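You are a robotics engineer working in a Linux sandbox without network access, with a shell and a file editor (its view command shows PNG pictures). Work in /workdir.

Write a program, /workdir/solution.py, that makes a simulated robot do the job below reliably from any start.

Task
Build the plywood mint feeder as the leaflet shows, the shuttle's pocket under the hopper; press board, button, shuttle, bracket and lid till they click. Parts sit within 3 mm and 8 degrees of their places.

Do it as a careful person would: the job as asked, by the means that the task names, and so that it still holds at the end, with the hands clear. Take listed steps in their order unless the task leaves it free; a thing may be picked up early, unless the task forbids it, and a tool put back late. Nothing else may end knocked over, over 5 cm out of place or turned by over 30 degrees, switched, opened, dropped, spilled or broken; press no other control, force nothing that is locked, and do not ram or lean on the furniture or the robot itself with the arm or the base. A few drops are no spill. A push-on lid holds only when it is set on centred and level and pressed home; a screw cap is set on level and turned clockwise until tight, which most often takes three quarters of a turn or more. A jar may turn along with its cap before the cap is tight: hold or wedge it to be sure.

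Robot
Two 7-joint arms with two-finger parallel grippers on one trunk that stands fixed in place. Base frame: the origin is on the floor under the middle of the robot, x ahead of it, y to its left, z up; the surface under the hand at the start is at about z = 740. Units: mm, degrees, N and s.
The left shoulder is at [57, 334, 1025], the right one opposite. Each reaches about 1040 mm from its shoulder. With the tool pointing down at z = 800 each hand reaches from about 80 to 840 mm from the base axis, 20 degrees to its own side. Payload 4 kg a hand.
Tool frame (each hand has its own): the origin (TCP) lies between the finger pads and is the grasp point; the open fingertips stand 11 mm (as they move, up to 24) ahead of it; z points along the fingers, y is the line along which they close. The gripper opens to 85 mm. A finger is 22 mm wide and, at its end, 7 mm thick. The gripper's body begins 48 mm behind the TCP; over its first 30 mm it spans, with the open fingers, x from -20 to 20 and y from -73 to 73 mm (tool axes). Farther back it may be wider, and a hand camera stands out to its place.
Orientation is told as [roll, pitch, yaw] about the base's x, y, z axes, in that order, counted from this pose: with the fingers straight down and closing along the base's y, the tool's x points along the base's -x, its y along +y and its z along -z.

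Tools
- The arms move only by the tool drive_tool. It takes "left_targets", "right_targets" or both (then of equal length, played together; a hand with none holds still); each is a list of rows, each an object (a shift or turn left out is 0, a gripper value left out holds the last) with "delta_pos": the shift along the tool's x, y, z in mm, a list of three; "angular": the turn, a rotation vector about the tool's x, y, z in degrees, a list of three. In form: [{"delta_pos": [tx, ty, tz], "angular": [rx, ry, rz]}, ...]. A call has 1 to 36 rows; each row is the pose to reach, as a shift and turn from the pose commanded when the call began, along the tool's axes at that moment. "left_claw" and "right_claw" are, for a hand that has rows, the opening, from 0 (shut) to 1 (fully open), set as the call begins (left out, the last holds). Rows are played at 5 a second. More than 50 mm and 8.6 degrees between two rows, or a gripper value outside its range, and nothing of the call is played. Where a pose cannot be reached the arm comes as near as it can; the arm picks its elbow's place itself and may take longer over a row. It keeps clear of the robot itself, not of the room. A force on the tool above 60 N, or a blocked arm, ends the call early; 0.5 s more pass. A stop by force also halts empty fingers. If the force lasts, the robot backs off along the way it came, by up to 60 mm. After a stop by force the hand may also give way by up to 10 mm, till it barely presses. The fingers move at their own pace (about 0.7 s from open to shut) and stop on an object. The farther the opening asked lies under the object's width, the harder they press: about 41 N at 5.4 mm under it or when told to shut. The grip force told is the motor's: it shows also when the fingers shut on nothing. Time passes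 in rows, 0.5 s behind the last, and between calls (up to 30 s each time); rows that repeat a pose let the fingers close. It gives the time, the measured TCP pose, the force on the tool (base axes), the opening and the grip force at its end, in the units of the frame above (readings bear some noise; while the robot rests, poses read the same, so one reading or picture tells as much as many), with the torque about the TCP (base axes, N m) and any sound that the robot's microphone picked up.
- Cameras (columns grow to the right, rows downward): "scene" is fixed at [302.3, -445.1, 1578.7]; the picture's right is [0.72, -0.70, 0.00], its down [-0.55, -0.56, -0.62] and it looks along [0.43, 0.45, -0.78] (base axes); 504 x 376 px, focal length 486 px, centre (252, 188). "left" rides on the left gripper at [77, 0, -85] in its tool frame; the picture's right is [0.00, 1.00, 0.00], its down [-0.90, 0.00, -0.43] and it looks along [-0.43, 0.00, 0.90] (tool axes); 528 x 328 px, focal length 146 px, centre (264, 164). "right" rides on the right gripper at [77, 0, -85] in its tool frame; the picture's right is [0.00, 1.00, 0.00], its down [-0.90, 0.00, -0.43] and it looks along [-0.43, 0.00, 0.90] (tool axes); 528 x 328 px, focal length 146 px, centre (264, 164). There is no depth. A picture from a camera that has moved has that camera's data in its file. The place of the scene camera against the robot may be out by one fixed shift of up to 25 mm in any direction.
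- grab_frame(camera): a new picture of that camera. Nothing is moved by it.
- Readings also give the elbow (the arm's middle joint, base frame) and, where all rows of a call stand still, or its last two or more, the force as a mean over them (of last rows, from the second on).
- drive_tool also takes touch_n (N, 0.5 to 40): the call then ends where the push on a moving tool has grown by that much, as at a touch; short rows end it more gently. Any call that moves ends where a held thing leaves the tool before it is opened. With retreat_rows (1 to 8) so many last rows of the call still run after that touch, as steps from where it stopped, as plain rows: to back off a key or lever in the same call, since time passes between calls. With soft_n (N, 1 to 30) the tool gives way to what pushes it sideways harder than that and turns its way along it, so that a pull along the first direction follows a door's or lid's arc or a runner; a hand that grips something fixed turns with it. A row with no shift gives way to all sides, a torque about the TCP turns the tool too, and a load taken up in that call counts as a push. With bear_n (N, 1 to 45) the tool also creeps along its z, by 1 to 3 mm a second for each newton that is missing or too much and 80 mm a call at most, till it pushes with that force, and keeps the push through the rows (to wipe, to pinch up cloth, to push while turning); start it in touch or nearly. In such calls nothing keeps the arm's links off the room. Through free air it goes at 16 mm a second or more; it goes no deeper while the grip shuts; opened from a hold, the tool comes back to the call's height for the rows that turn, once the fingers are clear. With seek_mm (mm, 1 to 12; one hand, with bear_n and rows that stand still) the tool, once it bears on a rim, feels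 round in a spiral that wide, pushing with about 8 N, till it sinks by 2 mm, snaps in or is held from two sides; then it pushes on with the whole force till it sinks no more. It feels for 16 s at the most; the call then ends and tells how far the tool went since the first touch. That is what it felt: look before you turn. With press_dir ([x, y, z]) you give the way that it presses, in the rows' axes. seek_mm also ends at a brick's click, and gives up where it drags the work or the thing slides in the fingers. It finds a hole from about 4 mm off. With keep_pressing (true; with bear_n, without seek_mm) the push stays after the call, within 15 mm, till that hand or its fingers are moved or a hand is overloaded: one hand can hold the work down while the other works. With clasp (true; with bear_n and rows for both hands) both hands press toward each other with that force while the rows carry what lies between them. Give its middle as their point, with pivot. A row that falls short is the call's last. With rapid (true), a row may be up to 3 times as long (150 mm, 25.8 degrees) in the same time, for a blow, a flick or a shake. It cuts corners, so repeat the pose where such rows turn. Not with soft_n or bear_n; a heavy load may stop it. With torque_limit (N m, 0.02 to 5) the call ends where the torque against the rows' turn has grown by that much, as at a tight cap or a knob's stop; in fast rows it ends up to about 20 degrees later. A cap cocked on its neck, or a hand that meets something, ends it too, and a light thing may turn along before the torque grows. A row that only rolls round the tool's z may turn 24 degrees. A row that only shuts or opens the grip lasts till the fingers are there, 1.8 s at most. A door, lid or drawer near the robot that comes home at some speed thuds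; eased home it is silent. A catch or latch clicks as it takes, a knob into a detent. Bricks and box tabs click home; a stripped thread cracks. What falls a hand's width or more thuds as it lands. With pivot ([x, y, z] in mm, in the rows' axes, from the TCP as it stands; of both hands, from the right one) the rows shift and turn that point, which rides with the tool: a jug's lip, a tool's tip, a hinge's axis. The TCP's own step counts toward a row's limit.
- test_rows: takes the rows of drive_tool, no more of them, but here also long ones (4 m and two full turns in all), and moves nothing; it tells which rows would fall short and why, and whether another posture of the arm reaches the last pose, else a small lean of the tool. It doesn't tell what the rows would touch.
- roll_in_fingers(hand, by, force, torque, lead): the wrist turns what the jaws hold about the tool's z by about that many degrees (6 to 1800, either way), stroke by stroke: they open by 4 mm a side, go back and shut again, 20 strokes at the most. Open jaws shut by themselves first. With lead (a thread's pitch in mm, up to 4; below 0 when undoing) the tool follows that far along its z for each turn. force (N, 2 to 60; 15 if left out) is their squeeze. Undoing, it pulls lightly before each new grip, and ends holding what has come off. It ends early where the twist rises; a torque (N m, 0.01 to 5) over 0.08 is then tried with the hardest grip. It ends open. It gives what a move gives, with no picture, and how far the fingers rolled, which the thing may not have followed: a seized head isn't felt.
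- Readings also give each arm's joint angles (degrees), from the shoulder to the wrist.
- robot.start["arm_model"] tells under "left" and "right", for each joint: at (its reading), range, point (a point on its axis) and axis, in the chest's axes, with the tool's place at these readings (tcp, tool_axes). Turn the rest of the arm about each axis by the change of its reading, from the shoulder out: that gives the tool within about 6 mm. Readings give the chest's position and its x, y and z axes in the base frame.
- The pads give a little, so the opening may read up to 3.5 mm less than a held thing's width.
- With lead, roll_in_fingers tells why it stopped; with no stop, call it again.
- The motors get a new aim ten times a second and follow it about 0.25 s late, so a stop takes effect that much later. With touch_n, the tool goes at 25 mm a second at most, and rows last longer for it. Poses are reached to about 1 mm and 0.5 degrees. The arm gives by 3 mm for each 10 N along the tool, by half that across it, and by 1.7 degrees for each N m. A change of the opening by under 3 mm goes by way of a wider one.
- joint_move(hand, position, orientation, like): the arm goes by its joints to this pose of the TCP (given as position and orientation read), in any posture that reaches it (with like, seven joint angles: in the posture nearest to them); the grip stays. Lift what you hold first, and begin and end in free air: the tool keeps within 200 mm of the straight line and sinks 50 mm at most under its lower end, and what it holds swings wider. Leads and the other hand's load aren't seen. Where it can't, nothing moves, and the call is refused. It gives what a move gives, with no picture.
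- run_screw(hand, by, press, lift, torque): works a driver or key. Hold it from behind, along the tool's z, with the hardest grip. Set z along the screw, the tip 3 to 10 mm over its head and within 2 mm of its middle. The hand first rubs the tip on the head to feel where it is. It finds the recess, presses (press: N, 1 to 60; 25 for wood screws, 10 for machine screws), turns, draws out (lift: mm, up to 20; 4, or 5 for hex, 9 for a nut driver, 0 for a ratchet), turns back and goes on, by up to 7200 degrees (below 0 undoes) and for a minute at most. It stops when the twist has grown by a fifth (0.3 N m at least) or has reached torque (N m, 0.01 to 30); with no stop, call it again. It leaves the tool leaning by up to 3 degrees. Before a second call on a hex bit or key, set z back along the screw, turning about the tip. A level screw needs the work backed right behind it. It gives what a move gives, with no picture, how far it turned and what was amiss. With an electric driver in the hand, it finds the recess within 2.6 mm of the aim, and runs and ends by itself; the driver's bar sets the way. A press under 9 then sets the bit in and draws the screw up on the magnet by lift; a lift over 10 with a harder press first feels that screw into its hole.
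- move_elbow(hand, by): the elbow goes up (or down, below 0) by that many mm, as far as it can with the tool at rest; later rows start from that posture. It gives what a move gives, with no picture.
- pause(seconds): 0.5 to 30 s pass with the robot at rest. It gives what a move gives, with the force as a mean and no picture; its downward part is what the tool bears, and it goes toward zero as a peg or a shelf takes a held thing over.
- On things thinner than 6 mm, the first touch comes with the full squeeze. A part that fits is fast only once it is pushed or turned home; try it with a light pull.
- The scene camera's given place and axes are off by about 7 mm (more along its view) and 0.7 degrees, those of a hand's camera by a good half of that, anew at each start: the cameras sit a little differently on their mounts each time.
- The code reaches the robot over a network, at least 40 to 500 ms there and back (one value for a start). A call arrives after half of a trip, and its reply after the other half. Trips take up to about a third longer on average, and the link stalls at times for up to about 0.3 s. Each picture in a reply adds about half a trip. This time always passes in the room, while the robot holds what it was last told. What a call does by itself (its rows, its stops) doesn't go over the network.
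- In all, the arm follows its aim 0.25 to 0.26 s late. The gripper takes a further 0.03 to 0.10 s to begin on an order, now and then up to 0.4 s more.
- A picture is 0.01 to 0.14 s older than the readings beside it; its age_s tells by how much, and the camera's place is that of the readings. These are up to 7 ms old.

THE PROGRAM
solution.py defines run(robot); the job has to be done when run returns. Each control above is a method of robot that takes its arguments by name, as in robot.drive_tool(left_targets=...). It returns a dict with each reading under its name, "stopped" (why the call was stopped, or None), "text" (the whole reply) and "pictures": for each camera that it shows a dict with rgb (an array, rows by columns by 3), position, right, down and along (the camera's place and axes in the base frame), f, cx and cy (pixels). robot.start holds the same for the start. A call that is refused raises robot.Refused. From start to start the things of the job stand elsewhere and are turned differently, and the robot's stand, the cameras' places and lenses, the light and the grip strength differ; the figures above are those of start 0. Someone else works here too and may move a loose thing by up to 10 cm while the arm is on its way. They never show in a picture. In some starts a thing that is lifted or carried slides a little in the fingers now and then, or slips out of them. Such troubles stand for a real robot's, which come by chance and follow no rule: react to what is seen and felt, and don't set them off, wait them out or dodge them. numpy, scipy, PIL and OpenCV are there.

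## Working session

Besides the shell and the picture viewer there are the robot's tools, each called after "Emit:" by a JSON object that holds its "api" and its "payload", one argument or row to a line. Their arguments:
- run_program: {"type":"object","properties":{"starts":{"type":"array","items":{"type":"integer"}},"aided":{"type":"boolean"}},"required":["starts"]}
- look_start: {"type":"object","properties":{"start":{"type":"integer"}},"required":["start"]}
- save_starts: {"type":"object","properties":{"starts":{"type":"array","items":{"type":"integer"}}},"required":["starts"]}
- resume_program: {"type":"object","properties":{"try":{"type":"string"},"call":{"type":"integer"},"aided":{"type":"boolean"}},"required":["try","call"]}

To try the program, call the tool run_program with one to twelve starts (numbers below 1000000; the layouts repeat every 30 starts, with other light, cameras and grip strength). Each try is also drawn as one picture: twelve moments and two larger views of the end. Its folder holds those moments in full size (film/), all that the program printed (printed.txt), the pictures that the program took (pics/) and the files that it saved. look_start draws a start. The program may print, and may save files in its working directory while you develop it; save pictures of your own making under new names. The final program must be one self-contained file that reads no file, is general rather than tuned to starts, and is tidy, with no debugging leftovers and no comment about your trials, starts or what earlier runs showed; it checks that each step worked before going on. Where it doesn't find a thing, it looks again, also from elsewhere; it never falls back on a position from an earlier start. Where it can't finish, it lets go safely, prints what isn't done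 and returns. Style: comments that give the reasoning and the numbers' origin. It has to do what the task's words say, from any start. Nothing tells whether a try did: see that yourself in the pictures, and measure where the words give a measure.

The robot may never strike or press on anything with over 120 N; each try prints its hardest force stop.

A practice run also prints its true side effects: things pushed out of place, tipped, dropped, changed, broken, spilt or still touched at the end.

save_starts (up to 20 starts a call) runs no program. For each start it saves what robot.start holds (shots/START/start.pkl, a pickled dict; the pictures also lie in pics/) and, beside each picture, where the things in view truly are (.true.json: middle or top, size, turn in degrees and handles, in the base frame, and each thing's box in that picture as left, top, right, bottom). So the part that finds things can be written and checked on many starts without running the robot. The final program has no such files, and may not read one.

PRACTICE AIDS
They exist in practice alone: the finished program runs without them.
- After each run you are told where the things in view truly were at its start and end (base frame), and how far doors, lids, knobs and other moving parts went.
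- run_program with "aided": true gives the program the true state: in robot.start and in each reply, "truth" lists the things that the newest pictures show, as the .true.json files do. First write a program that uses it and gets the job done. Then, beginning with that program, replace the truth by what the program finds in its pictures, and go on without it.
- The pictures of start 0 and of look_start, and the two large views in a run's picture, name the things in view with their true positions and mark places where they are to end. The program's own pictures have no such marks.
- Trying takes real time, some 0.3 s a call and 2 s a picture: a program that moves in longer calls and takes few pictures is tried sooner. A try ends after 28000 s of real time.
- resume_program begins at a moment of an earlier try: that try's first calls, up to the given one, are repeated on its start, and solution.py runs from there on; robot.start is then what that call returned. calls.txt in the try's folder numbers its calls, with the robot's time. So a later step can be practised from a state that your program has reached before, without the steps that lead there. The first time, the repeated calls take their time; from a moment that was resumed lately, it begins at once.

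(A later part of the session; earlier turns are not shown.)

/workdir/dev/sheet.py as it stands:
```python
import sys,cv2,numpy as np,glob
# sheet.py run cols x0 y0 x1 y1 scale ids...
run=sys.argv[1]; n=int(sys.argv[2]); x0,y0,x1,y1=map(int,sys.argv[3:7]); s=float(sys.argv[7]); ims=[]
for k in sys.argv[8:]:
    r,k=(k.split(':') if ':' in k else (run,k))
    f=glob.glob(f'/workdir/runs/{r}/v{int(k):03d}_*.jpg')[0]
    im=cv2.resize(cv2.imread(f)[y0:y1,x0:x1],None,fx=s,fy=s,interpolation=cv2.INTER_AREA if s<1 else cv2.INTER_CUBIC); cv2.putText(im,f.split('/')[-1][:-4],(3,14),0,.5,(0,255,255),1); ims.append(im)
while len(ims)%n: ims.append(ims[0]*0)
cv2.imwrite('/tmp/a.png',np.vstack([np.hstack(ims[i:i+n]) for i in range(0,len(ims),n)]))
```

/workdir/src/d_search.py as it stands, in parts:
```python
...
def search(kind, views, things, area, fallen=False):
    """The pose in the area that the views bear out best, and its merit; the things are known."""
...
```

Emit:
{"api": "run_program", "payload": {
  "starts": [6,7,8,9,11,12,13,14,15,16,17,18],
  "aided": true
}}

```text
start 6: the program ran to its end; ended at 789 s after 358 calls; force stops 0; side effects: mf lid is still touched; picture: runs/016_start6/film.png
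truly, at the start (base frame, mm): feeder base middle [643.0, -169.0, 769.0], turned -14.0 degrees; micro servo middle [781.0, 87.0, 757.0], turned -83.0 degrees; catch cup middle [705.0, 41.0, 755.0], turned -121.0 degrees; feeder wall middle [700.0, 195.0, 783.0], turned -90.0 degrees; feeder wall middle [700.0, 140.0, 783.0], turned -90.0 degrees; feeder deck middle [720.0, -468.0, 754.0], turned 105.0 degrees; hopper tube middle [813.0, -475.0, 782.0], turned 77.0 degrees; feeder controller board middle [576.0, 6.0, 745.0], turned 66.0 degrees; feed button middle [480.0, -83.0, 751.0], turned -16.0 degrees; mint shuttle middle [553.0, -414.0, 749.0], turned 125.0 degrees; hopper bracket middle [514.0, -313.0, 748.0], turned 59.0 degrees; hopper lid middle [471.0, -223.0, 746.0], turned -52.0 degrees
truly, at the end (base frame, mm): feeder base middle [420.0, 41.0, 769.0], turned 0.0 degrees; catch cup middle [388.0, 63.0, 770.0], turned 178.0 degrees; feeder wall middle [344.0, 76.0, 783.0], turned 180.0 degrees; feeder wall middle [496.0, 75.0, 783.0], turned 180.0 degrees; feeder deck middle [420.0, 76.0, 820.0], turned 0.0 degrees; hopper tube middle [420.0, -470.0, 1010.0], turned -178.0 degrees; feeder controller board middle [381.0, 5.0, 764.0], turned -1.0 degrees; feed button middle [471.0, 5.0, 768.0], turned -5.0 degrees; mint shuttle middle [440.0, 89.0, 829.0], turned 0.0 degrees; hopper bracket middle [455.0, 71.0, 829.0], turned 0.0 degrees; hopper lid middle [421.0, -470.0, 1049.0], turned 14.0 degrees
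Trying again: the button is not where it was.
Trying again: the tube is not where it was.
Trying again: the tube does not look right in its place.
The lid has shifted in the fingers.
Trying again: the lid did not go into its place.
Trying again: there is no place for the lid.
Trying again: there is no place for the lid.
Trying again: there is no place for the lid.
Trying again: there is no place for the lid.
Trying again: there is no place for the lid.
Trying again: there is no place for the lid.
Trying again: there is no place for the lid.
Trying again: there is no place for the lid.
Trying again: there is no place for the lid.
Trying again: there is no place for the lid.
Trying again: there is no place for the lid.
Giving up: too many tries have failed.

start 7: the program ran to its end; ended at 654 s after 383 calls; force stops 0; side effects: none; picture: runs/016_start7/film.png
truly, at the start (base frame, mm): feeder base middle [578.0, 0.0, 769.0], turned -79.0 degrees; micro servo middle [581.0, 181.0, 757.0], turned 133.0 degrees; catch cup middle [730.0, 65.0, 755.0], turned -21.0 degrees; feeder wall middle [600.0, 295.0, 783.0], turned -90.0 degrees; feeder wall middle [600.0, 240.0, 783.0], turned -90.0 degrees; feeder deck middle [580.0, -255.0, 759.0], turned -90.0 degrees; hopper tube middle [440.0, 9.0, 782.0], turned -38.0 degrees; feeder controller board middle [401.0, 118.0, 745.0], turned -169.0 degrees; feed button middle [755.0, -78.0, 751.0], turned -62.0 degrees; mint shuttle middle [450.0, -275.0, 749.0], turned 177.0 degrees; hopper bracket middle [646.0, -232.0, 750.0], turned 103.0 degrees; hopper lid middle [731.0, -158.0, 746.0], turned 95.0 degrees
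truly, at the end (base frame, mm): feeder base middle [575.0, 5.0, 769.0], turned -77.0 degrees; catch cup middle [590.0, 40.0, 770.0], turned -24.0 degrees; feeder wall middle [591.0, 87.0, 783.0], turned -77.0 degrees; feeder wall middle [625.0, -61.0, 783.0], turned -77.0 degrees; feeder deck middle [608.0, 12.0, 820.0], turned -77.0 degrees; hopper tube middle [608.0, -10.0, 870.0], turned -70.0 degrees; feeder controller board middle [532.0, 35.0, 764.0], turned -77.0 degrees; feed button middle [552.0, -53.0, 768.0], turned -13.0 degrees; mint shuttle middle [626.0, -3.0, 829.0], turned -77.0 degrees; hopper bracket middle [612.0, -23.0, 829.0], turned -76.0 degrees; hopper lid middle [608.0, -10.0, 910.0], turned 119.0 degrees; yellow banana plug middle [442.0, -695.0, 746.0], turned -90.0 degrees
Trying again: the wall did not go into its place.
The tube has shifted in the fingers.
The lid has shifted in the fingers.
Trying again: the lid does not look right in its place.

start 8: the program ran to its end; ended at 685 s after 349 calls; force stops 0; side effects: mf lid is still touched; picture: runs/016_start8/film.png
truly, at the start (base frame, mm): feeder base middle [657.0, -7.0, 769.0], turned 26.0 degrees; micro servo middle [396.0, -119.0, 757.0], turned -129.0 degrees; catch cup middle [695.0, 146.0, 755.0], turned -73.0 degrees; feeder wall middle [600.0, 345.0, 783.0], turned -90.0 degrees; feeder wall middle [600.0, 290.0, 783.0], turned -90.0 degrees; feeder deck middle [582.0, -280.0, 756.0], turned -91.0 degrees; hopper tube middle [479.0, -1.0, 782.0], turned -7.0 degrees; feeder controller board middle [481.0, 261.0, 745.0], turned 39.0 degrees; feed button middle [578.0, 154.0, 751.0], turned 112.0 degrees; mint shuttle middle [700.0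, -263.0, 749.0], turned 15.0 degrees; hopper bracket middle [304.0, -161.0, 748.0], turned -36.0 degrees; hopper lid middle [459.0, 98.0, 746.0], turned 49.0 degrees
truly, at the end (base frame, mm): feeder base middle [361.0, 138.0, 769.0], turned -119.0 degrees; feeder wall middle [428.0, 187.0, 783.0], turned -119.0 degrees; hopper tube middle [421.0, 471.0, 1007.0], turned -86.0 degrees; hopper lid middle [421.0, 470.0, 1046.0], turned -47.0 degrees; yellow banana plug middle [442.0, -645.0, 746.0], turned -90.0 degrees
Trying again: the cup is not where it was.
Trying again: the tube does not look right in its place.
The lid has shifted in the fingers.
The lid has shifted in the fingers.
The lid has shifted in the fingers.
The lid has shifted in the fingers.
Trying again: the lid did not go into its place.
Trying again: there is no place for the lid.
Trying again: there is no place for the lid.
Trying again: there is no place for the lid.
Trying again: there is no place for the lid.
Trying again: there is no place for the lid.
Trying again: there is no place for the lid.
Trying again: there is no place for the lid.
Trying again: there is no place for the lid.
Trying again: there is no place for the lid.
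Trying again: there is no place for the lid.
Trying again: there is no place for the lid.
Giving up: too many tries have failed.

start 9: the program ran to its end; ended at 652 s after 348 calls; force stops 0; side effects: mf lid is still touched; picture: runs/016_start9/film.png
truly, at the start (base frame, mm): feeder base middle [589.0, -98.0, 769.0], turned -96.0 degrees; micro servo middle [589.0, 57.0, 757.0], turned 100.0 degrees; catch cup middle [392.0, -20.0, 755.0], turned -151.0 degrees; feeder wall middle [650.0, 195.0, 783.0], turned -90.0 degrees; feeder wall middle [650.0, 140.0, 783.0], turned -90.0 degrees; feeder deck middle [618.0, -395.0, 759.0], turned -89.0 degrees; hopper tube middle [647.0, 50.0, 782.0], turned -87.0 degrees; feeder controller board middle [770.0, 10.0, 745.0], turned -6.0 degrees; feed button middle [673.0, -245.0, 751.0], turned 178.0 degrees; mint shuttle middle [845.0, -474.0, 749.0], turned -17.0 degrees; hopper bracket middle [472.0, -258.0, 748.0], turned -24.0 degrees; hopper lid middle [726.0, -308.0, 746.0], turned -30.0 degrees
truly, at the end (base frame, mm): feeder base middle [501.0, 0.0, 769.0], turned -90.0 degrees; catch cup middle [524.0, 30.0, 770.0], turned -135.0 degrees; feeder wall middle [535.0, 76.0, 783.0], turned -90.0 degrees; feeder wall middle [535.0, -76.0, 783.0], turned -90.0 degrees; feeder deck middle [535.0, -1.0, 820.0], turned -90.0 degrees; hopper tube middle [428.0, -487.0, 1013.0], turned -56.0 degrees; feeder controller board middle [465.0, 38.0, 764.0], turned -90.0 degrees; feed button middle [465.0, -53.0, 768.0], turned -152.0 degrees; mint shuttle middle [549.0, -20.0, 829.0], turned -89.0 degrees; hopper bracket middle [530.0, -36.0, 829.0], turned -89.0 degrees; hopper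 lid middle [419.0, -471.0, 1049.0], turned 45.0 degrees
The lid has shifted in the fingers.
The lid has shifted in the fingers.
The lid has shifted in the fingers.
Trying again: the lid did not go into its place.
Trying again: there is no place for the lid.
Trying again: there is no place for the lid.
Trying again: there is no place for the lid.
Trying again: there is no place for the lid.
Trying again: there is no place for the lid.
Trying again: there is no place for the lid.
Trying again: there is no place for the lid.
Trying again: there is no place for the lid.
Trying again: there is no place for the lid.
Trying again: there is no place for the lid.
Trying again: there is no place for the lid.
Giving up: too many tries have failed.

start 11: the program ran to its end; ended at 749 s after 384 calls; force stops 0; side effects: mf lid is still touched; picture: runs/016_start11/film.png
truly, at the start (base frame, mm): feeder base middle [691.0, -45.0, 769.0], turned -166.0 degrees; micro servo middle [543.0, 112.0, 757.0], turned 18.0 degrees; catch cup middle [710.0, -197.0, 755.0], turned 154.0 degrees; feeder wall middle [650.0, 245.0, 783.0], turned -90.0 degrees; feeder wall middle [650.0, 190.0, 783.0], turned -90.0 degrees; feeder deck middle [626.0, -411.0, 754.0], turned -70.0 degrees; hopper tube middle [400.0, -264.0, 782.0], turned 47.0 degrees; feeder controller board middle [756.0, 165.0, 745.0], turned -125.0 degrees; feed button middle [638.0, -179.0, 751.0], turned 102.0 degrees; mint shuttle middle [458.0, -50.0, 749.0], turned -56.0 degrees; hopper bracket middle [478.0, -343.0, 748.0], turned 114.0 degrees; hopper lid middle [798.0, -281.0, 746.0], turned 78.0 degrees
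truly, at the end (base frame, mm): feeder base middle [400.0, 82.0, 769.0], turned 179.0 degrees; catch cup middle [431.0, 60.0, 770.0], turned -177.0 degrees; feeder wall middle [324.0, 50.0, 783.0], turned 179.0 degrees; feeder deck middle [400.0, 49.0, 820.0], turned 179.0 degrees; hopper tube middle [428.0, -486.0, 1009.0], turned 143.0 degrees; feeder controller board middle [440.0, 118.0, 764.0], turned 179.0 degrees; feed button middle [349.0, 119.0, 768.0], turned 146.0 degrees; hopper bracket middle [365.0, 53.0, 830.0], turned 179.0 degrees; hopper lid middle [421.0, -472.0, 1046.0], turned -169.0 degrees
The lid has shifted in the fingers.
The lid has shifted in the fingers.
The lid has shifted in the fingers.
Trying again: the lid did not go into its place.
Trying again: there is no place for the lid.
Trying again: there is no place for the lid.
Trying again: there is no place for the lid.
Trying again: there is no place for the lid.
Trying again: there is no place for the lid.
Trying again: there is no place for the lid.
Trying again: there is no place for the lid.
Trying again: there is no place for the lid.
Trying again: there is no place for the lid.
Trying again: there is no place for the lid.
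Trying again: there is no place for the lid.
Giving up: too many tries have failed.

start 12: the program ran to its end; ended at 708 s after 364 calls; force stops 0; side effects: mf lid is still touched; picture: runs/016_start12/film.png
truly, at the start (base frame, mm): feeder base middle [500.0, -164.0, 769.0], turned 43.0 degrees; micro servo middle [593.0, 22.0, 757.0], turned 67.0 degrees; catch cup middle [611.0, 246.0, 755.0], turned 47.0 degrees; feeder wall middle [600.0, 145.0, 783.0], turned -90.0 degrees; feeder wall middle [600.0, 90.0, 783.0], turned -90.0 degrees; feeder deck middle [591.0, -452.0, 759.0], turned 104.0 degrees; hopper tube middle [533.0, 9.0, 782.0], turned -101.0 degrees; feeder controller board middle [504.0, 157.0, 745.0], turned -87.0 degrees; feed button middle [658.0, -44.0, 751.0], turned 128.0 degrees; mint shuttle middle [416.0, -413.0, 749.0], turned -39.0 degrees; hopper bracket middle [700.0, -443.0, 748.0], turned -11.0 degrees; hopper lid middle [659.0, -111.0, 746.0], turned 164.0 degrees
truly, at the end (base frame, mm): feeder base middle [360.0, 0.0, 769.0], turned 90.0 degrees; micro servo middle [307.0, 5.0, 807.0], turned 90.0 degrees; catch cup middle [338.0, -32.0, 770.0], turned 4.0 degrees; feeder wall middle [327.0, -76.0, 783.0], turned -90.0 degrees; feeder wall middle [326.0, 76.0, 783.0], turned -90.0 degrees; feeder deck middle [327.0, 0.0, 820.0], turned 90.0 degrees; hopper tube middle [415.0, -463.0, 1010.0], turned -73.0 degrees; feeder controller board middle [396.0, -39.0, 764.0], turned 90.0 degrees; feed button middle [396.0, 52.0, 768.0], turned 152.0 degrees; mint shuttle middle [312.0, 20.0, 829.0], turned 90.0 degrees; hopper bracket middle [331.0, 35.0, 829.0], turned 92.0 degrees; hopper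 lid middle [420.0, -469.0, 1049.0], turned -124.0 degrees
Trying again: the part left the fingers.
Trying again: stopped in row 1 (right hand): the held thing left the tool; the commanded pose is now the measured one.
The lid has shifted in the fingers.
Trying again: the lid did not go into its place.
Trying again: there is no place for the lid.
Trying again: there is no place for the lid.
Trying again: there is no place for the lid.
Trying again: there is no place for the lid.
Trying again: there is no place for the lid.
Trying again: there is no place for the lid.
Trying again: there is no place for the lid.
Trying again: there is no place for the lid.
Trying again: there is no place for the lid.
Trying again: there is no place for the lid.
Trying again: there is no place for the lid.
Giving up: too many tries have failed.

start 13: the program ran to its end; ended at 749 s after 409 calls; force stops 0; side effects: mf lid is still touched; picture: runs/016_start13/film.png
truly, at the start (base frame, mm): feeder base middle [588.0, 163.0, 769.0], turned 91.0 degrees; micro servo middle [720.0, 195.0, 757.0], turned 58.0 degrees; catch cup middle [346.0, -16.0, 755.0], turned 58.0 degrees; feeder wall middle [600.0, 345.0, 783.0], turned -90.0 degrees; feeder wall middle [600.0, 290.0, 783.0], turned -90.0 degrees; feeder deck middle [613.0, -242.0, 756.0], turned 95.0 degrees; hopper tube middle [379.0, -240.0, 782.0], turned 74.0 degrees; feeder controller board middle [429.0, 157.0, 745.0], turned -19.0 degrees; feed button middle [779.0, -252.0, 751.0], turned -115.0 degrees; mint shuttle middle [499.0, -207.0, 749.0], turned -123.0 degrees; hopper bracket middle [726.0, 59.0, 748.0], turned -129.0 degrees; hopper lid middle [458.0, 14.0, 746.0], turned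 138.0 degrees
truly, at the end (base frame, mm): feeder base middle [580.0, 1.0, 769.0], turned 90.0 degrees; catch cup middle [558.0, -29.0, 770.0], turned 43.0 degrees; feeder deck middle [545.0, 1.0, 820.0], turned 90.0 degrees; hopper tube middle [417.0, 463.0, 1010.0], turned 19.0 degrees; feeder controller board middle [616.0, -37.0, 764.0], turned 90.0 degrees; feed button middle [616.0, 53.0, 768.0], turned -85.0 degrees; mint shuttle middle [531.0, 21.0, 829.0], turned 93.0 degrees; hopper bracket middle [548.0, 31.0, 832.0], turned 91.0 degrees; hopper lid middle [420.0, 469.0, 1049.0], turned 157.0 degrees; yellow banana plug middle [442.0, -645.0, 746.0], turned -90.0 degrees
Trying again: the part left the fingers.
The servo has shifted in the fingers.
Trying again: the deck is not where it was.
The lid has shifted in the fingers.
The lid has shifted in the fingers.
Trying again: the lid did not go into its place.
Trying again: there is no place for the lid.
Trying again: there is no place for the lid.
Trying again: there is no place for the lid.
Trying again: there is no place for the lid.
Trying again: there is no place for the lid.
Trying again: there is no place for the lid.
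Trying again: there is no place for the lid.
Trying again: there is no place for the lid.
Trying again: there is no place for the lid.
Trying again: there is no place for the lid.
Trying again: there is no place for the lid.
Giving up: too many tries have failed.

start 14: the program ran to its end; ended at 1582 s after 756 calls; force stops 0; side effects: none; picture: runs/016_start14/film.png
truly, at the start (base frame, mm): feeder base middle [712.0, -133.0, 769.0], turned 13.0 degrees; micro servo middle [503.0, 11.0, 757.0], turned 166.0 degrees; catch cup middle [694.0, 6.0, 755.0], turned -164.0 degrees; feeder wall middle [700.0, 195.0, 783.0], turned -90.0 degrees; feeder wall middle [700.0, 140.0, 783.0], turned -90.0 degrees; feeder deck middle [479.0, -166.0, 747.0], turned 167.0 degrees; hopper tube middle [847.0, -253.0, 782.0], turned -8.0 degrees; feeder controller board middle [455.0, 89.0, 745.0], turned 89.0 degrees; feed button middle [604.0, -462.0, 751.0], turned -71.0 degrees; mint shuttle middle [604.0, -344.0, 749.0], turned -63.0 degrees; hopper bracket middle [756.0, -462.0, 748.0], turned 126.0 degrees; hopper lid middle [460.0, -302.0, 746.0], turned 152.0 degrees
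truly, at the end (base frame, mm): feeder base middle [712.0, -133.0, 769.0], turned 13.0 degrees; catch cup middle [676.0, -118.0, 772.0], turned -119.0 degrees; feeder wall middle [631.0, -116.0, 783.0], turned -167.0 degrees; feeder wall middle [779.0, -84.0, 783.0], turned 13.0 degrees; feeder deck middle [705.0, -100.0, 820.0], turned 12.0 degrees; hopper tube middle [727.0, -100.0, 870.0], turned -70.0 degrees; feeder controller board middle [682.0, -177.0, 764.0], turned 12.0 degrees; feed button middle [771.0, -157.0, 768.0], turned -14.0 degrees; mint shuttle middle [721.0, -82.0, 829.0], turned 13.0 degrees; hopper bracket middle [740.0, -97.0, 829.0], turned 13.0 degrees; hopper lid middle [460.0, -302.0, 746.0], turned 152.0 degrees
The cup has shifted in the fingers.
Trying again: the wall is not where it was.
The wall has shifted in the fingers.
Trying again: the wall is not where it was.
Trying again: the wall is not where it was.
Trying again: the wall is not where it was.
The wall has shifted in the fingers.
Trying again: the tube does not look right in its place.
Trying again: the tube was not found.
Trying again: the tube was not found.
Trying again: the tube was not found.
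Trying again: the tube was not found.
Trying again: the tube was not found.
Trying again: the tube was not found.
Trying again: the tube was not found.
Trying again: the tube was not found.
Trying again: the tube was not found.
Trying again: the tube was not found.
Giving up: too many tries have failed.

start 15: the program ran to its end; ended at 1795 s after 1046 calls; force stops 0; side effects: mf lid is still touched; picture: runs/016_start15/film.png
truly, at the start (base frame, mm): feeder base middle [412.0, 80.0, 769.0], turned 30.0 degrees; micro servo middle [739.0, 135.0, 757.0], turned -60.0 degrees; catch cup middle [756.0, -67.0, 755.0], turned 179.0 degrees; feeder wall middle [650.0, 245.0, 783.0], turned -90.0 degrees; feeder wall middle [650.0, 190.0, 783.0], turned -90.0 degrees; feeder deck middle [659.0, -37.0, 747.0], turned -104.0 degrees; hopper tube middle [531.0, -103.0, 782.0], turned 46.0 degrees; feeder controller board middle [566.0, 264.0, 745.0], turned -82.0 degrees; feed button middle [736.0, -279.0, 751.0], turned -39.0 degrees; mint shuttle middle [486.0, -259.0, 749.0], turned -19.0 degrees; hopper bracket middle [583.0, -174.0, 748.0], turned -177.0 degrees; hopper lid middle [568.0, -238.0, 746.0], turned -167.0 degrees
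truly, at the end (base frame, mm): feeder base middle [413.0, 79.0, 769.0], turned 29.0 degrees; micro servo middle [392.0, 128.0, 807.0], turned 29.0 degrees; catch cup middle [375.0, 84.0, 770.0], turned -106.0 degrees; feeder wall middle [462.0, 146.0, 783.0], turned 29.0 degrees; feeder wall middle [330.0, 71.0, 783.0], turned -151.0 degrees; feeder deck middle [396.0, 108.0, 820.0], turned 29.0 degrees; hopper tube middle [416.0, 114.0, 869.0], turned 121.0 degrees; feeder controller board middle [396.0, 29.0, 764.0], turned 29.0 degrees; mint shuttle middle [407.0, 131.0, 829.0], turned 31.0 degrees; hopper bracket middle [429.0, 121.0, 829.0], turned 31.0 degrees; hopper lid middle [421.0, 470.0, 1040.0], turned 24.0 degrees; yellow banana plug middle [492.0, -745.0, 746.0], turned -90.0 degrees
Trying again: the part left the fingers.
The wall has shifted in the fingers.
Trying again: the lid did not go into its place.
Trying again: the lid is not where it was.
Trying again: the lid did not go into its place.
The lid has shifted in the fingers.
The lid has shifted in the fingers.
Trying again: the lid does not look right in its place.
The lid has shifted in the fingers.
Trying again: the lid did not go into its place.
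Trying again: the lid did not go into its place.
Trying again: the part left the fingers.
Trying again: the lid did not go into its place.
Trying again: the lid did not go into its place.
Trying again: the lid did not go into its place.
Trying again: the lid did not go into its place.
Trying again: the lid did not go into its place.
Giving up: too many tries have failed.

start 16: the program ran to its end; ended at 868 s after 433 calls; force stops 0; side effects: mf lid is still touched; picture: runs/016_start16/film.png
truly, at the start (base frame, mm): feeder base middle [638.0, 63.0, 769.0], turned 161.0 degrees; micro servo middle [659.0, 252.0, 757.0], turned 119.0 degrees; catch cup middle [380.0, 207.0, 755.0], turned 96.0 degrees; feeder wall middle [600.0, 295.0, 783.0], turned -90.0 degrees; feeder wall middle [600.0, 240.0, 783.0], turned -90.0 degrees; feeder deck middle [677.0, -338.0, 751.0], turned -118.0 degrees; hopper tube middle [483.0, 74.0, 782.0], turned -94.0 degrees; feeder controller board middle [429.0, 291.0, 745.0], turned -94.0 degrees; feed button middle [439.0, 9.0, 751.0], turned 11.0 degrees; mint shuttle middle [407.0, -325.0, 749.0], turned 172.0 degrees; hopper bracket middle [417.0, -218.0, 748.0], turned 57.0 degrees; hopper lid middle [742.0, -178.0, 746.0], turned 112.0 degrees
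truly, at the end (base frame, mm): feeder base middle [522.0, -83.0, 769.0], turned -150.0 degrees; feeder wall middle [605.0, -74.0, 783.0], turned -150.0 degrees; feeder wall middle [473.0, -150.0, 783.0], turned -150.0 degrees; feeder deck middle [538.0, -112.0, 820.0], turned -150.0 degrees; hopper tube middle [430.0, -486.0, 1023.0], turned -43.0 degrees; feeder controller board middle [538.0, -32.0, 764.0], turned -150.0 degrees; feed button middle [459.0, -77.0, 768.0], turned -3.0 degrees; mint shuttle middle [528.0, -134.0, 829.0], turned -149.0 degrees; hopper bracket middle [506.0, -125.0, 829.0], turned -149.0 degrees; hopper lid middle [421.0, -470.0, 1059.0], turned -166.0 degrees
Trying again: the button is not where it was.
Trying again: the button is not where it was.
Trying again: the button is not where it was.
The lid has shifted in the fingers.
The lid has shifted in the fingers.
The lid has shifted in the fingers.
The lid has shifted in the fingers.
The lid has shifted in the fingers.
The lid has shifted in the fingers.
Trying again: the lid did not go into its place.
Trying again: there is no place for the lid.
Trying again: there is no place for the lid.
Trying again: there is no place for the lid.
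Trying again: there is no place for the lid.
Trying again: there is no place for the lid.
Trying again: there is no place for the lid.
Trying again: there is no place for the lid.
Trying again: there is no place for the lid.
Trying again: there is no place for the lid.
Trying again: there is no place for the lid.
Trying again: there is no place for the lid.
Giving up: too many tries have failed.

start 17: the program ran to its end; ended at 487 s after 259 calls; force stops 0; side effects: none; picture: runs/016_start17/film.png
truly, at the start (base frame, mm): feeder base middle [658.0, -59.0, 769.0], turned -90.0 degrees; micro servo middle [525.0, -89.0, 757.0], turned -81.0 degrees; catch cup middle [522.0, -166.0, 755.0], turned -117.0 degrees; feeder wall middle [650.0, 245.0, 783.0], turned -90.0 degrees; feeder wall middle [650.0, 190.0, 783.0], turned -90.0 degrees; feeder deck middle [744.0, -412.0, 747.0], turned -167.0 degrees; hopper tube middle [616.0, 114.0, 782.0], turned 23.0 degrees; feeder controller board middle [533.0, 267.0, 745.0], turned 123.0 degrees; feed button middle [757.0, -246.0, 751.0], turned 89.0 degrees; mint shuttle middle [386.0, -293.0, 749.0], turned 14.0 degrees; hopper bracket middle [820.0, -224.0, 748.0], turned -91.0 degrees; hopper lid middle [760.0, -191.0, 746.0], turned -12.0 degrees
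truly, at the end (base frame, mm): feeder base middle [401.0, 0.0, 769.0], turned -90.0 degrees; catch cup middle [423.0, 31.0, 770.0], turned -87.0 degrees; feeder wall middle [434.0, 76.0, 783.0], turned -90.0 degrees; feeder wall middle [435.0, -76.0, 783.0], turned -90.0 degrees; feeder deck middle [434.0, 0.0, 820.0], turned -90.0 degrees; hopper tube middle [616.0, 114.0, 782.0], turned 23.0 degrees; feeder controller board middle [365.0, 38.0, 764.0], turned -90.0 degrees; feed button middle [365.0, -52.0, 768.0], turned 179.0 degrees; mint shuttle middle [449.0, -20.0, 829.0], turned -89.0 degrees; hopper bracket middle [820.0, -224.0, 748.0], turned -91.0 degrees; hopper lid middle [760.0, -191.0, 746.0], turned -12.0 degrees
Trying again: the part left the fingers.
The board has shifted in the fingers.
The button has shifted in the fingers.
Trying again: there is no way to take the bracket.
Trying again: there is no way to take the bracket.
Trying again: there is no way to take the bracket.
Trying again: there is no way to take the bracket.
Trying again: there is no way to take the bracket.
Trying again: there is no way to take the bracket.
Trying again: there is no way to take the bracket.
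Trying again: there is no way to take the bracket.
Trying again: there is no way to take the bracket.
Trying again: there is no way to take the bracket.
Trying again: there is no way to take the bracket.
Trying again: there is no way to take the bracket.
Giving up: too many tries have failed.

start 18: the program ran to its end; ended at 981 s after 464 calls; force stops 0; side effects: none; picture: runs/016_start18/film.png
truly, at the start (base frame, mm): feeder base middle [488.0, -91.0, 769.0], turned 67.0 degrees; micro servo middle [662.0, 240.0, 757.0], turned 55.0 degrees; catch cup middle [679.0, 88.0, 755.0], turned 150.0 degrees; feeder wall middle [650.0, 195.0, 783.0], turned -90.0 degrees; feeder wall middle [650.0, 140.0, 783.0], turned -90.0 degrees; feeder deck middle [788.0, -215.0, 747.0], turned -97.0 degrees; hopper tube middle [542.0, -277.0, 782.0], turned 5.0 degrees; feeder controller board middle [512.0, 113.0, 745.0], turned -127.0 degrees; feed button middle [670.0, -141.0, 751.0], turned -90.0 degrees; mint shuttle middle [442.0, -291.0, 749.0], turned 28.0 degrees; hopper bracket middle [691.0, -362.0, 750.0], turned -144.0 degrees; hopper lid middle [693.0, -217.0, 746.0], turned 151.0 degrees
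truly, at the end (base frame, mm): feeder base middle [488.0, -91.0, 769.0], turned 67.0 degrees; micro servo middle [442.0, -66.0, 807.0], turned 67.0 degrees; catch cup middle [456.0, -111.0, 770.0], turned 157.0 degrees; feeder wall middle [649.0, 161.0, 758.0], turned 90.0 degrees; feeder wall middle [428.0, -148.0, 783.0], turned -113.0 degrees; feeder deck middle [788.0, -215.0, 747.0], turned -97.0 degrees; hopper tube middle [542.0, -277.0, 782.0], turned 5.0 degrees; feeder controller board middle [506.0, -141.0, 764.0], turned 67.0 degrees; feed button middle [542.0, -57.0, 768.0], turned -83.0 degrees; mint shuttle middle [442.0, -291.0, 749.0], turned 28.0 degrees; hopper bracket middle [691.0, -362.0, 750.0], turned -144.0 degrees; hopper lid middle [693.0, -217.0, 746.0], turned 151.0 degrees
Trying again: the part left the fingers.
Trying again: stopped in row 1 (left hand): the held thing left the tool; the commanded pose is now the measured one.
Trying again: the wall was not found.
Trying again: the wall was not found.
Trying again: the fingers did not get round the wall.
Trying again: the wall is not where it was.
Trying again: the fingers did not close on the wall.
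Trying again: the fingers did not close on the wall.
Trying again: the fingers did not close on the wall.
Trying again: the fingers did not close on the wall.
Trying again: the fingers did not close on the wall.
Trying again: the fingers did not close on the wall.
Trying again: the fingers did not close on the wall.
Trying again: the fingers did not close on the wall.
Trying again: the fingers did not close on the wall.
Trying again: the fingers did not close on the wall.
Trying again: the fingers did not close on the wall.
Giving up: too many tries have failed.
```

```bash
cd /workdir; for s in 9 12 15; do echo "== $s"; sed 's/(v[0-9]*)//g' runs/016_start$s/log.txt | awk '/take tube/{f=1} f' | grep -v "  base " | head -19 | cut -c1-200; done
```

```text
== 9
[490/256] take tube left tilt 15 good True askew False off [0.1 0.2 0.4]
[491/258]   grip taken tube o 27.7 0.69 0.68 [-0.7  0.6  0. ] [-1.1 -0.9 -1.4] <T [-0.6  0.  -0.3] y0 t0/0>
[496/261]   grip hover tube o 27.7 0.33 0.32 [ 0.4 -0.   0.8] [0.  1.4 0. ] <T [-0.8 -0.4  0.5] y0 t0/0>
[498/262]   settled: [ 0.2 -0.1 16.2] [ 0.2 -0.3 -0.3] F [-0.1  0.1 -0.6] o 27.7 
[502/263]   5 N: [ 0.5 -0.6  0.1] [ 0.2 -0.5 -0.3] F [-0.9  0.2  4.8] o 27.7 
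[503/264]     reply left {'left_claw': 0.42000000000000004} F [0.6 0.  0.1] {'heard': 'pop'} 
[507/268]   seated tube 0.40 misfit 0.47 [ 1.6  0.1 -1. ] [-0.8 -1.2 -1.9] <T [-0.9  0.2  0. ] y0 t1/1> <T [-0.1  0.7 -1. ] y0 t1/0>
[520/272] prod bracket 4 N [-0.3 -0.7  0.7] [-1.9 -0.2  3.6] {'heard': 'snap'} 
[536/278] confirm lid [0.82] moved [0.6 0. ] False <T [0.7 0.3 0.1] y0 t0/0>
[539/280] take lid right tilt 15 good True askew False off [-0.2 -0.5  0.2]
[541/282]   grip taken lid o 32.1 0.52 0.71 [-0.6 -0.1  0. ] [-0.6  2.  -0.5] <T [ 0.2  0.4 -0. ] y0 t0/0>
[547/285]   grip hover lid o 32.1 0.69 0.76 [-0.6  0.   0.7] [-0.   1.7 -0. ] <T [0.1 0.2 0.2] y0 t0/0>
[550/288]   settled: [-0.4  0.1 12.6] [-0.1  0.3  0.3] F [ 0.5 -1.   0.8] o 32.1 
[554/289]   5 N: [ 0.1  0.6 -0.9] [-0.2  0.1  0.3] F [-0.5 -0.2  4.4] o 32.1 {'heard': 'snap, pop'} 
[556/290]   10 N: [ 1.2 -0.1 -2.6] [-0.2 -0.2  0.2] F [-0.5 -0.3  8.3] o 32.1 
[558/291]   18 N: [ 1.9  1.1 -4.6] [ 0.  -0.6  0.3] F [-0.2  0.3 16. ] o 32.1 
[559/292]     miss right [ -0.8  -1.5 -12. ] 0.7 {}
[561/294]   grip hover lid o 32.1 0.10 0.71 [ 0.7 -0.  -3.8] [-0.   0.2 -0. ] <T [ 0.9 -0.3 -4.1] y0 t2/0>
[563/295]   settled: [-0.4  0.  13.1] [-0.1 -0.1  0.2] F [-0.3 -0.3 -0.5] o 32.1 
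== 12
[571/289] take tube left tilt 0 good True askew False off [ 0.1 -0.1  0.4]
[572/291]   grip taken tube o 27.1 0.54 0.60 [-0.2  0.4  0. ] [-1.5 -0.6  0.2] <T [ 0.1 -0.7 -0.5] y0 t0/0>
[578/294]   grip hover tube o 27.1 0.44 0.49 [-1.2 -0.   1.4] [-0. -0.  0.] <T [ 0.2 -0.8  0.3] y0 t0/0>
[581/296]   settled: [-0.1  0.2 15.6] [-0.   0.1 -0.3] F [ 0.2  0.  -0.1] o 27.1 
[584/297]   5 N: [ 0.4 -0.1  0.4] [ 0.  -0.1 -0.3] F [0.4 0.1 5. ] o 27.1 
[590/302]   seated tube 0.51 misfit 0.24 [ 0.1 -0.4  0.5] [ 0.2 -0.   0.6] <T [ 0.  -0.1 -0.5] y0 t0/0> <T [-0.1 -0.6 -0. ] y0 t0/0>
[604/307] confirm lid [0.78] moved [0.4 0. ] False <T [0.6 0.2 0.1] y0 t0/0>
[608/309] take lid right tilt 0 good True askew False off [-0.5  0.3  0.4]
[609/311]   grip taken lid o 33.3 0.57 0.73 [-0.4 -0.6  0. ] [-0.2  1.3 -0.1] <T [ 0.1 -0.8 -0.5] y0 t0/0>
[615/314]   grip hover lid o 33.3 0.78 0.84 [-1.3 -0.   2. ] [-0.  -0.5  0. ] <T [-0.  -0.7  0. ] y0 t0/0>
[617/315]   settled: [ 0.3 -0.2 12.7] [ 0.1  0.1 -0.2] F [ 0.6 -0.1  0.3] o 33.3 
[621/316]   5 N: [ 0.4  0.2 -1.3] [ 0.1 -0.  -0.2] F [-1.  -1.   5.3] o 33.3 {'heard': 'snap, pop'} 
[622/317]   10 N: [ 0.2 -0.1 -2.3] [ 0.2 -0.1 -0.2] F [0.2 0.  8.2] o 33.3 
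[624/318]   18 N: [ 1.2  0.3 -5.4] [ 0.2 -0.2 -0.2] F [-0.3 -2.7 14.7] o 33.3 
[628/321]   grip hover lid o 33.3 0.06 0.58 [  6.8  -0.  -10.3] [  0.  -11.2   0. ] <T [-0.8 -0.8 -5.3] y0 t1/0>
[630/322]     reply right {'touch_n': 5} F [-0.2 -0.7  1.3] {'stopped': "stopped in row 7 (right hand): the force on the tool changed by as much as was asked; the commanded pose now lies on the row's 
[630/322]   settled: [ 1.2  0.2 16.3] [-0.9  0.4 -0.2] F [-0.2 -0.7  1.3] o 33.3 
[634/323]   5 N: [ 1.4 -0.3 16. ] [-0.9  0.2 -0.2] F [-0.6 -0.7  5.2] o 33.3 
[637/326]   grip hover lid o 33.3 0.52 0.52 [ 0.7 -0.  -0.8] [0.  1.5 0. ] <T [-7.2 -0.7  4.1] y0 t13/0>
== 15
[516/266] take tube left tilt 0 good True askew False off [ 0.2 -0.8  0.1]
[518/268]   grip taken tube o 26.7 0.21 0.57 [-2.2  0.   0. ] [-0.  -1.9  0.2] <T [-0.9 -0.2 -0.5] y0 t0/0>
[523/271]   grip hover tube o 26.7 0.44 0.47 [ 2.1  0.  -2.3] [0.  0.7 0. ] <T [-1.2 -0.2  0.2] y0 t0/0>
[527/274]   settled: [ 0.1 -0.3 16.3] [-0.1 -0.   0.1] F [-0.1  0.8 -0.6] o 26.7 
[531/275]   5 N: [ 0.1 -0.3  0.5] [0.  0.  0.1] F [-0.9  0.2  4. ] o 26.7 
[532/276]     reply left {'left_claw': 0.4082352941176471} F [ 0.4 -0.1  0.1] {'heard': 'pop'} 
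[536/280]   seated tube 0.34 misfit 0.61 [-1.6 -0.  -0.7] [ 0.4 -0.1  0.9] <T [ 1.1 -0.2 -0.3] y0 t1/0> <T [-0.4 -1.  -1. ] y0 t1/0>
[546/283] prod bracket 4 N [-0.1  1.  -0.8] [0.1 0.  2.5] {'heard': 'snap'} 
[562/290] confirm lid [0.83] moved [0.4 0. ] False <T [0.6 0.4 0.1] y0 t0/0>
[566/293] take lid right tilt 0 good True askew False off [ 1.1 -0.6  0.6]
[568/295]   grip taken lid o 33.1 0.66 0.75 [0.  0.5 0. ] [ 0.4  1.5 -0. ] <T [ 0.2  0.5 -0.1] y0 t0/0>
[574/298]   grip hover lid o 30.7 0.06 0.07 [ 2.9 -0.   0.5] [-0.  11.1  0. ] <T [ -1.5   1.5 -44.4] y0 t10/0>
[576/299]   settled: [-0.1  0.3 11.8] [-0.1  0.2 -0.2] F [ 1.  -0.3 -0.4] o 30.7 
[580/300]   5 N: [0.3 0.2 5.2] [-0.1 -0.1 -0.1] F [0.2 0.2 5.2] o 30.7 
[582/301]   10 N: [1.7 0.8 4.8] [-0.  -0.4 -0.2] F [ 0.2 -0.5  9.9] o 30.7 
[583/302]   18 N: [2.5 1.2 4.2] [-0.  -0.8 -0.1] F [-0.7 -1.  18.3] o 30.7 
[585/303]     miss right [ -0.7  -1.7 -12.7] 1.1 {}
[586/305]   grip hover lid o 30.1 0.06 0.05 [ 1.3  0.  -0.5] [-0.   4.5  0. ] <T [ -1.8   1.3 -44.9] y0 t11/0>
[591/309]   settled: [-0.2  0.4 14.4] [-0.2  0.1 -0.1] F [-1.   0.  -0.3] o 30.1 
```

```bash
cd /workdir && cat > dev/slides.py <<'EOF'
import re,sys,glob,numpy as np
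for f in sorted(sum([glob.glob(f'/workdir/runs/{a}*/log.txt') for a in sys.argv[1:]],[])):
    L=[re.sub(r'\(v\d+\)','',l) for l in open(f)]; first=False
    for i,l in enumerate(L):
        m=re.search(r'grip (\w+) (\w+) o (\S+) (\S+) (\S+) \[(.*?)\] \[(.*?)\] <T \[(.*?)\] y(\S+) t(\d+)/(\d+)',l)
        if 'TROUBLE' in l and 'left the' in l: print(f.split('/')[-2][4:],l.split()[0],'DROP',name)
        if not m: continue
        T=np.array(m[8].split(),float); name=m[2]
        if m[1]=='taken':
            first=True; T0=T; o0=m[3]
            if np.linalg.norm(T)>2.2: print(f.split('/')[-2][4:],l.split()[0],'TAKEN',name,'o',o0,'T',T,'y',m[9],'t',m[10],m[11])
            continue
        if first and (np.linalg.norm(T-T0)>1.7 or abs(int(m[10])-int(m[11]))>2 or float(m[5])-float(m[4])>.18):
            print(f.split('/')[-2][4:],l.split()[0],name,'o',o0,m[3],'m',m[4],m[5],'fit',m[6],'ry',m[7].split()[1],'| true',(T-T0).round(1),'y',m[9],'t',m[10],m[11])
        first=False
EOF
python3 dev/slides.py 016
```

```text
start12 [223/92] DROP button
start12 [224/93] DROP button
start13 [124/49] DROP base
start13 [309/149] servo o 12.1 12.1 m 0.17 0.33 fit -1.8  0.   4.7 ry 3.1 | true [0.2 0.  3. ] y -0 t 0 0
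start14 [204/93] cup o 44.0 43.4 m 0.09 0.27 fit -2.3 -0.  -0.9 ry -0.1 | true [ 0.8 -2.4 -3.3] y 0 t 7 0
start14 [305/153] wall o 6.0 6.0 m 0.29 0.42 fit -5.5 -0.   5.3 ry -15.1 | true [-4.6 -1.4 17. ] y 0 t 3 0
start14 [554/270] wall o 57.9 57.9 m 0.16 0.85 fit -1.3 -0.   5.1 ry 0.4 | true [-0.4 -0.6  4.3] y 0 t 0 1
start15 [274/138] DROP wall
start15 [347/177] wall o 58.2 58.2 m 0.66 0.88 fit -0.4 -0.   1.8 ry -0.3 | true [0.4 1.8 0.4] y 0 t 1 0
start15 [574/298] lid o 33.1 30.7 m 0.06 0.07 fit  2.9 -0.   0.5 ry 11.1 | true [ -1.7   1.  -44.3] y 0 t 10 0
start15 [740/393] TAKEN lid o 33.3 T [ 1.1 -0.4 -3.7] y 0 t 180 1
start15 [745/396] lid o 33.3 31.9 m 0.42 0.46 fit -0.8  0.   1.9 ry 1.1 | true [-0.3  0.1  1. ] y 0 t 179 0
start15 [879/477] lid o 33.4 33.4 m 0.38 0.52 fit -3.3  0.   5.9 ry 1.7 | true [ 0.2 -0.6 -0.2] y 0 t 180 0
start15 [1000/549] TAKEN lid o 33.8 T [-0.8 -0.7 -2.2] y 0 t 179 3
start15 [1003/552] lid o 33.8 33.8 m 0.40 0.42 fit -0.8  0.   0.8 ry -1.6 | true [ 0.1  0.3 -0.1] y 0 t 178 0
start15 [1142/638] lid o 32.7 32.4 m 0.36 0.50 fit -3.6 -0.   6.8 ry 0.7 | true [0.5 0.4 0.5] y 0 t 180 0
start15 [1243/701] DROP lid
start15 [1282/719] lid o 31.8 31.8 m 0.34 0.51 fit -3.6  0.   7.4 ry 0.8 | true [0.  0.6 0.9] y 0 t 180 0
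start15 [1384/783] lid o 31.8 31.8 m 0.35 0.40 fit -2.9  0.   5.2 ry 0.5 | true [-1.2  0.1 -0.2] y 0 t 180 0
start15 [1493/853] lid o 33.0 33.0 m 0.36 0.46 fit -2.2 -0.   4.7 ry 2.4 | true [0.4 0.2 0.3] y 0 t 180 0
start15 [1606/926] lid o 32.1 32.1 m 0.37 0.44 fit -3.3 -0.   5.8 ry 1.1 | true [ 0.7 -0.1  0.4] y 0 t 180 0
start15 [1706/987] lid o 31.8 31.8 m 0.36 0.45 fit -2.7 -0.   4.6 ry 0.3 | true [-0.8  0.4 -0.1] y 0 t 180 0
start16 [585/274] TAKEN deck o 58.1 T [-0.3 -0.5  2.2] y -0 t 0 1
start17 [161/68] DROP board
start17 [210/90] board o 54.1 54.1 m 0.31 0.64 fit -0.6  0.   4.1 ry -3.6 | true [-0.5 -0.1  3.4] y -0 t 1 0
start17 [261/124] button o 30.6 30.6 m 0.33 0.57 fit -1.5  0.   1.7 ry 2.1 | true [-0.6  0.4  0. ] y 0 t 0 0
start18 [196/94] TAKEN cup o 44.2 T [-2.8  0.4 -0.5] y 0 t 0 0
start18 [260/134] DROP wall
start18 [261/135] DROP wall
start6 [495/218] TAKEN shuttle o 15.1 T [2.  0.9 0.2] y 0 t 0 0
start7 [247/131] wall o 6.2 6.2 m 0.68 0.79 fit -0.4  0.   3.8 ry -0.2 | true [-0.3 -0.1  3.2] y 0 t 0 0
start7 [536/311] tube o 26.8 26.4 m 0.17 0.35 fit -0.3 -0.   4.4 ry 2.4 | true [-1.6  0.1  3. ] y 0 t 1 0
start7 [601/352] lid o 33.3 33.3 m 0.62 0.81 fit -1.1 -0.   0.8 ry 2. | true [ 0.4 -0.3  0. ] y 0 t 1 0
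start8 [253/113] TAKEN cup o 44.0 T [ 1.5 -0.1 -4.2] y 0 t 0 1
start8 [592/301] lid o 32.8 32.8 m 0.56 0.81 fit -0.9 -0.   1.5 ry 3. | true [-0.6  0.2  0.3] y 0 t 0 0
```

```bash
cd /workdir && grep -E "^\(?.*\[(568|574)/" runs/016_start15/log.txt | cut -c1-60;  grep -E "\[(19[0-9]|20[0-9]|21[0-9])/" runs/016_start14/log.txt | cut -c1-190; grep -E "\[(2[1-5][0-9])/" runs/016_start8/log.txt | cut -c1-190
```

```text
[568/295]   grip taken lid o 33.1 0.66 0.75 [0.  0.5 0. ] [ 
(v60)[574/298]   base 0.85 shift [-0.2  0.5] turn -0.15 <T [
[574/298]   grip hover lid o 30.7 0.06 0.07 [ 2.9 -0.   0.5]
(v9)(v10)[193/86] confirm cup [0.37] moved [1.5 0. ] False <T [-0.2 -0.1  0. ] y0 t0/0>
(v11)[197/88] take cup right tilt 15 good True askew False off [-1.1  0.7  0.3]
[198/90]   grip taken cup o 44.0 0.35 0.37 [0.4 0.3 0. ] [-0.2  1.   0.5] <T [0.  0.7 0.4] y0 t0/0>
(v12)[204/93]   base 0.69 shift [-0.1  0.3] turn -0.03 <T [ 0.   0.4 -0.5] y0 t0/0>
[204/93]   grip hover cup o 43.4 0.09 0.27 [-2.3 -0.  -0.9] [-0.  -0.1 -0. ] <T [ 0.8 -1.7 -2.9] y0 t7/0>
(v13)[208/97]   settled: [ 0.4 -0.1  5. ] [-0.1  0.2 -0.2] F [-0.4 -0.6 -0.2] o 43.4 
[212/98]   5 N: [ 0.4 -0.8 -0.2] [-0.1  0.2  0.2] F [ 0.1 -1.7  5.1] o 43.4 
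[218/104]   base 0.75 shift [ 0.  -0.1] turn -0.04 <T [-0.   0.5 -0.5] y0 t0/0>
[218/104]   seated cup 0.44 misfit 0.58 [-1.2  2.4  0.5] [4.2 2.  1.2] <T [0.4 0.3 1.5] y0 t5/5> <T [-1.   0.8  2. ] y0 t5/0>
(v13)(v14)[216/98] confirm cup [0.0] moved [3.3 0. ] True <T [52.2 11.1  0. ] y0 t0/0>
(v15)[216/98] TROUBLE the cup is not where it was
[234/106] find again cup [0.42, 0.01, 0.49] (array([751.6, 159.4, 736.6]), 2, 1) <T [-1.4 -0.2  3.4] y0 t0/1>
(v16)(v17)(v18)[248/109] confirm cup [0.58] moved [2.4 0. ] False <T [-3.3 -1.6  3.4] y0 t0/1>
(v19)[252/111] take cup left tilt -15 good True askew False off [-0.   0.1  0.2]
[253/113]   grip taken cup o 44.0 0.17 0.61 [-1.4 -0.5 -0. ] [0.3 0.5 0.3] <T [ 1.5 -0.1 -4.2] y0 t0/1>
```

```bash
cd /workdir && python3 dev/sheet.py 016_start15 3 328 170 728 500 1.3 60 61 62 016_start14:12 016_start14:13 016_start14:14; sed -n 296,300p runs/016_start15/calls.txt | cut -c1-200
```

```text
296 569.6 s drive_tool
297 574.2 s drive_tool
298 574.3 s grab_frame
299 576.0 s drive_tool
300 579.6 s drive_tool
```

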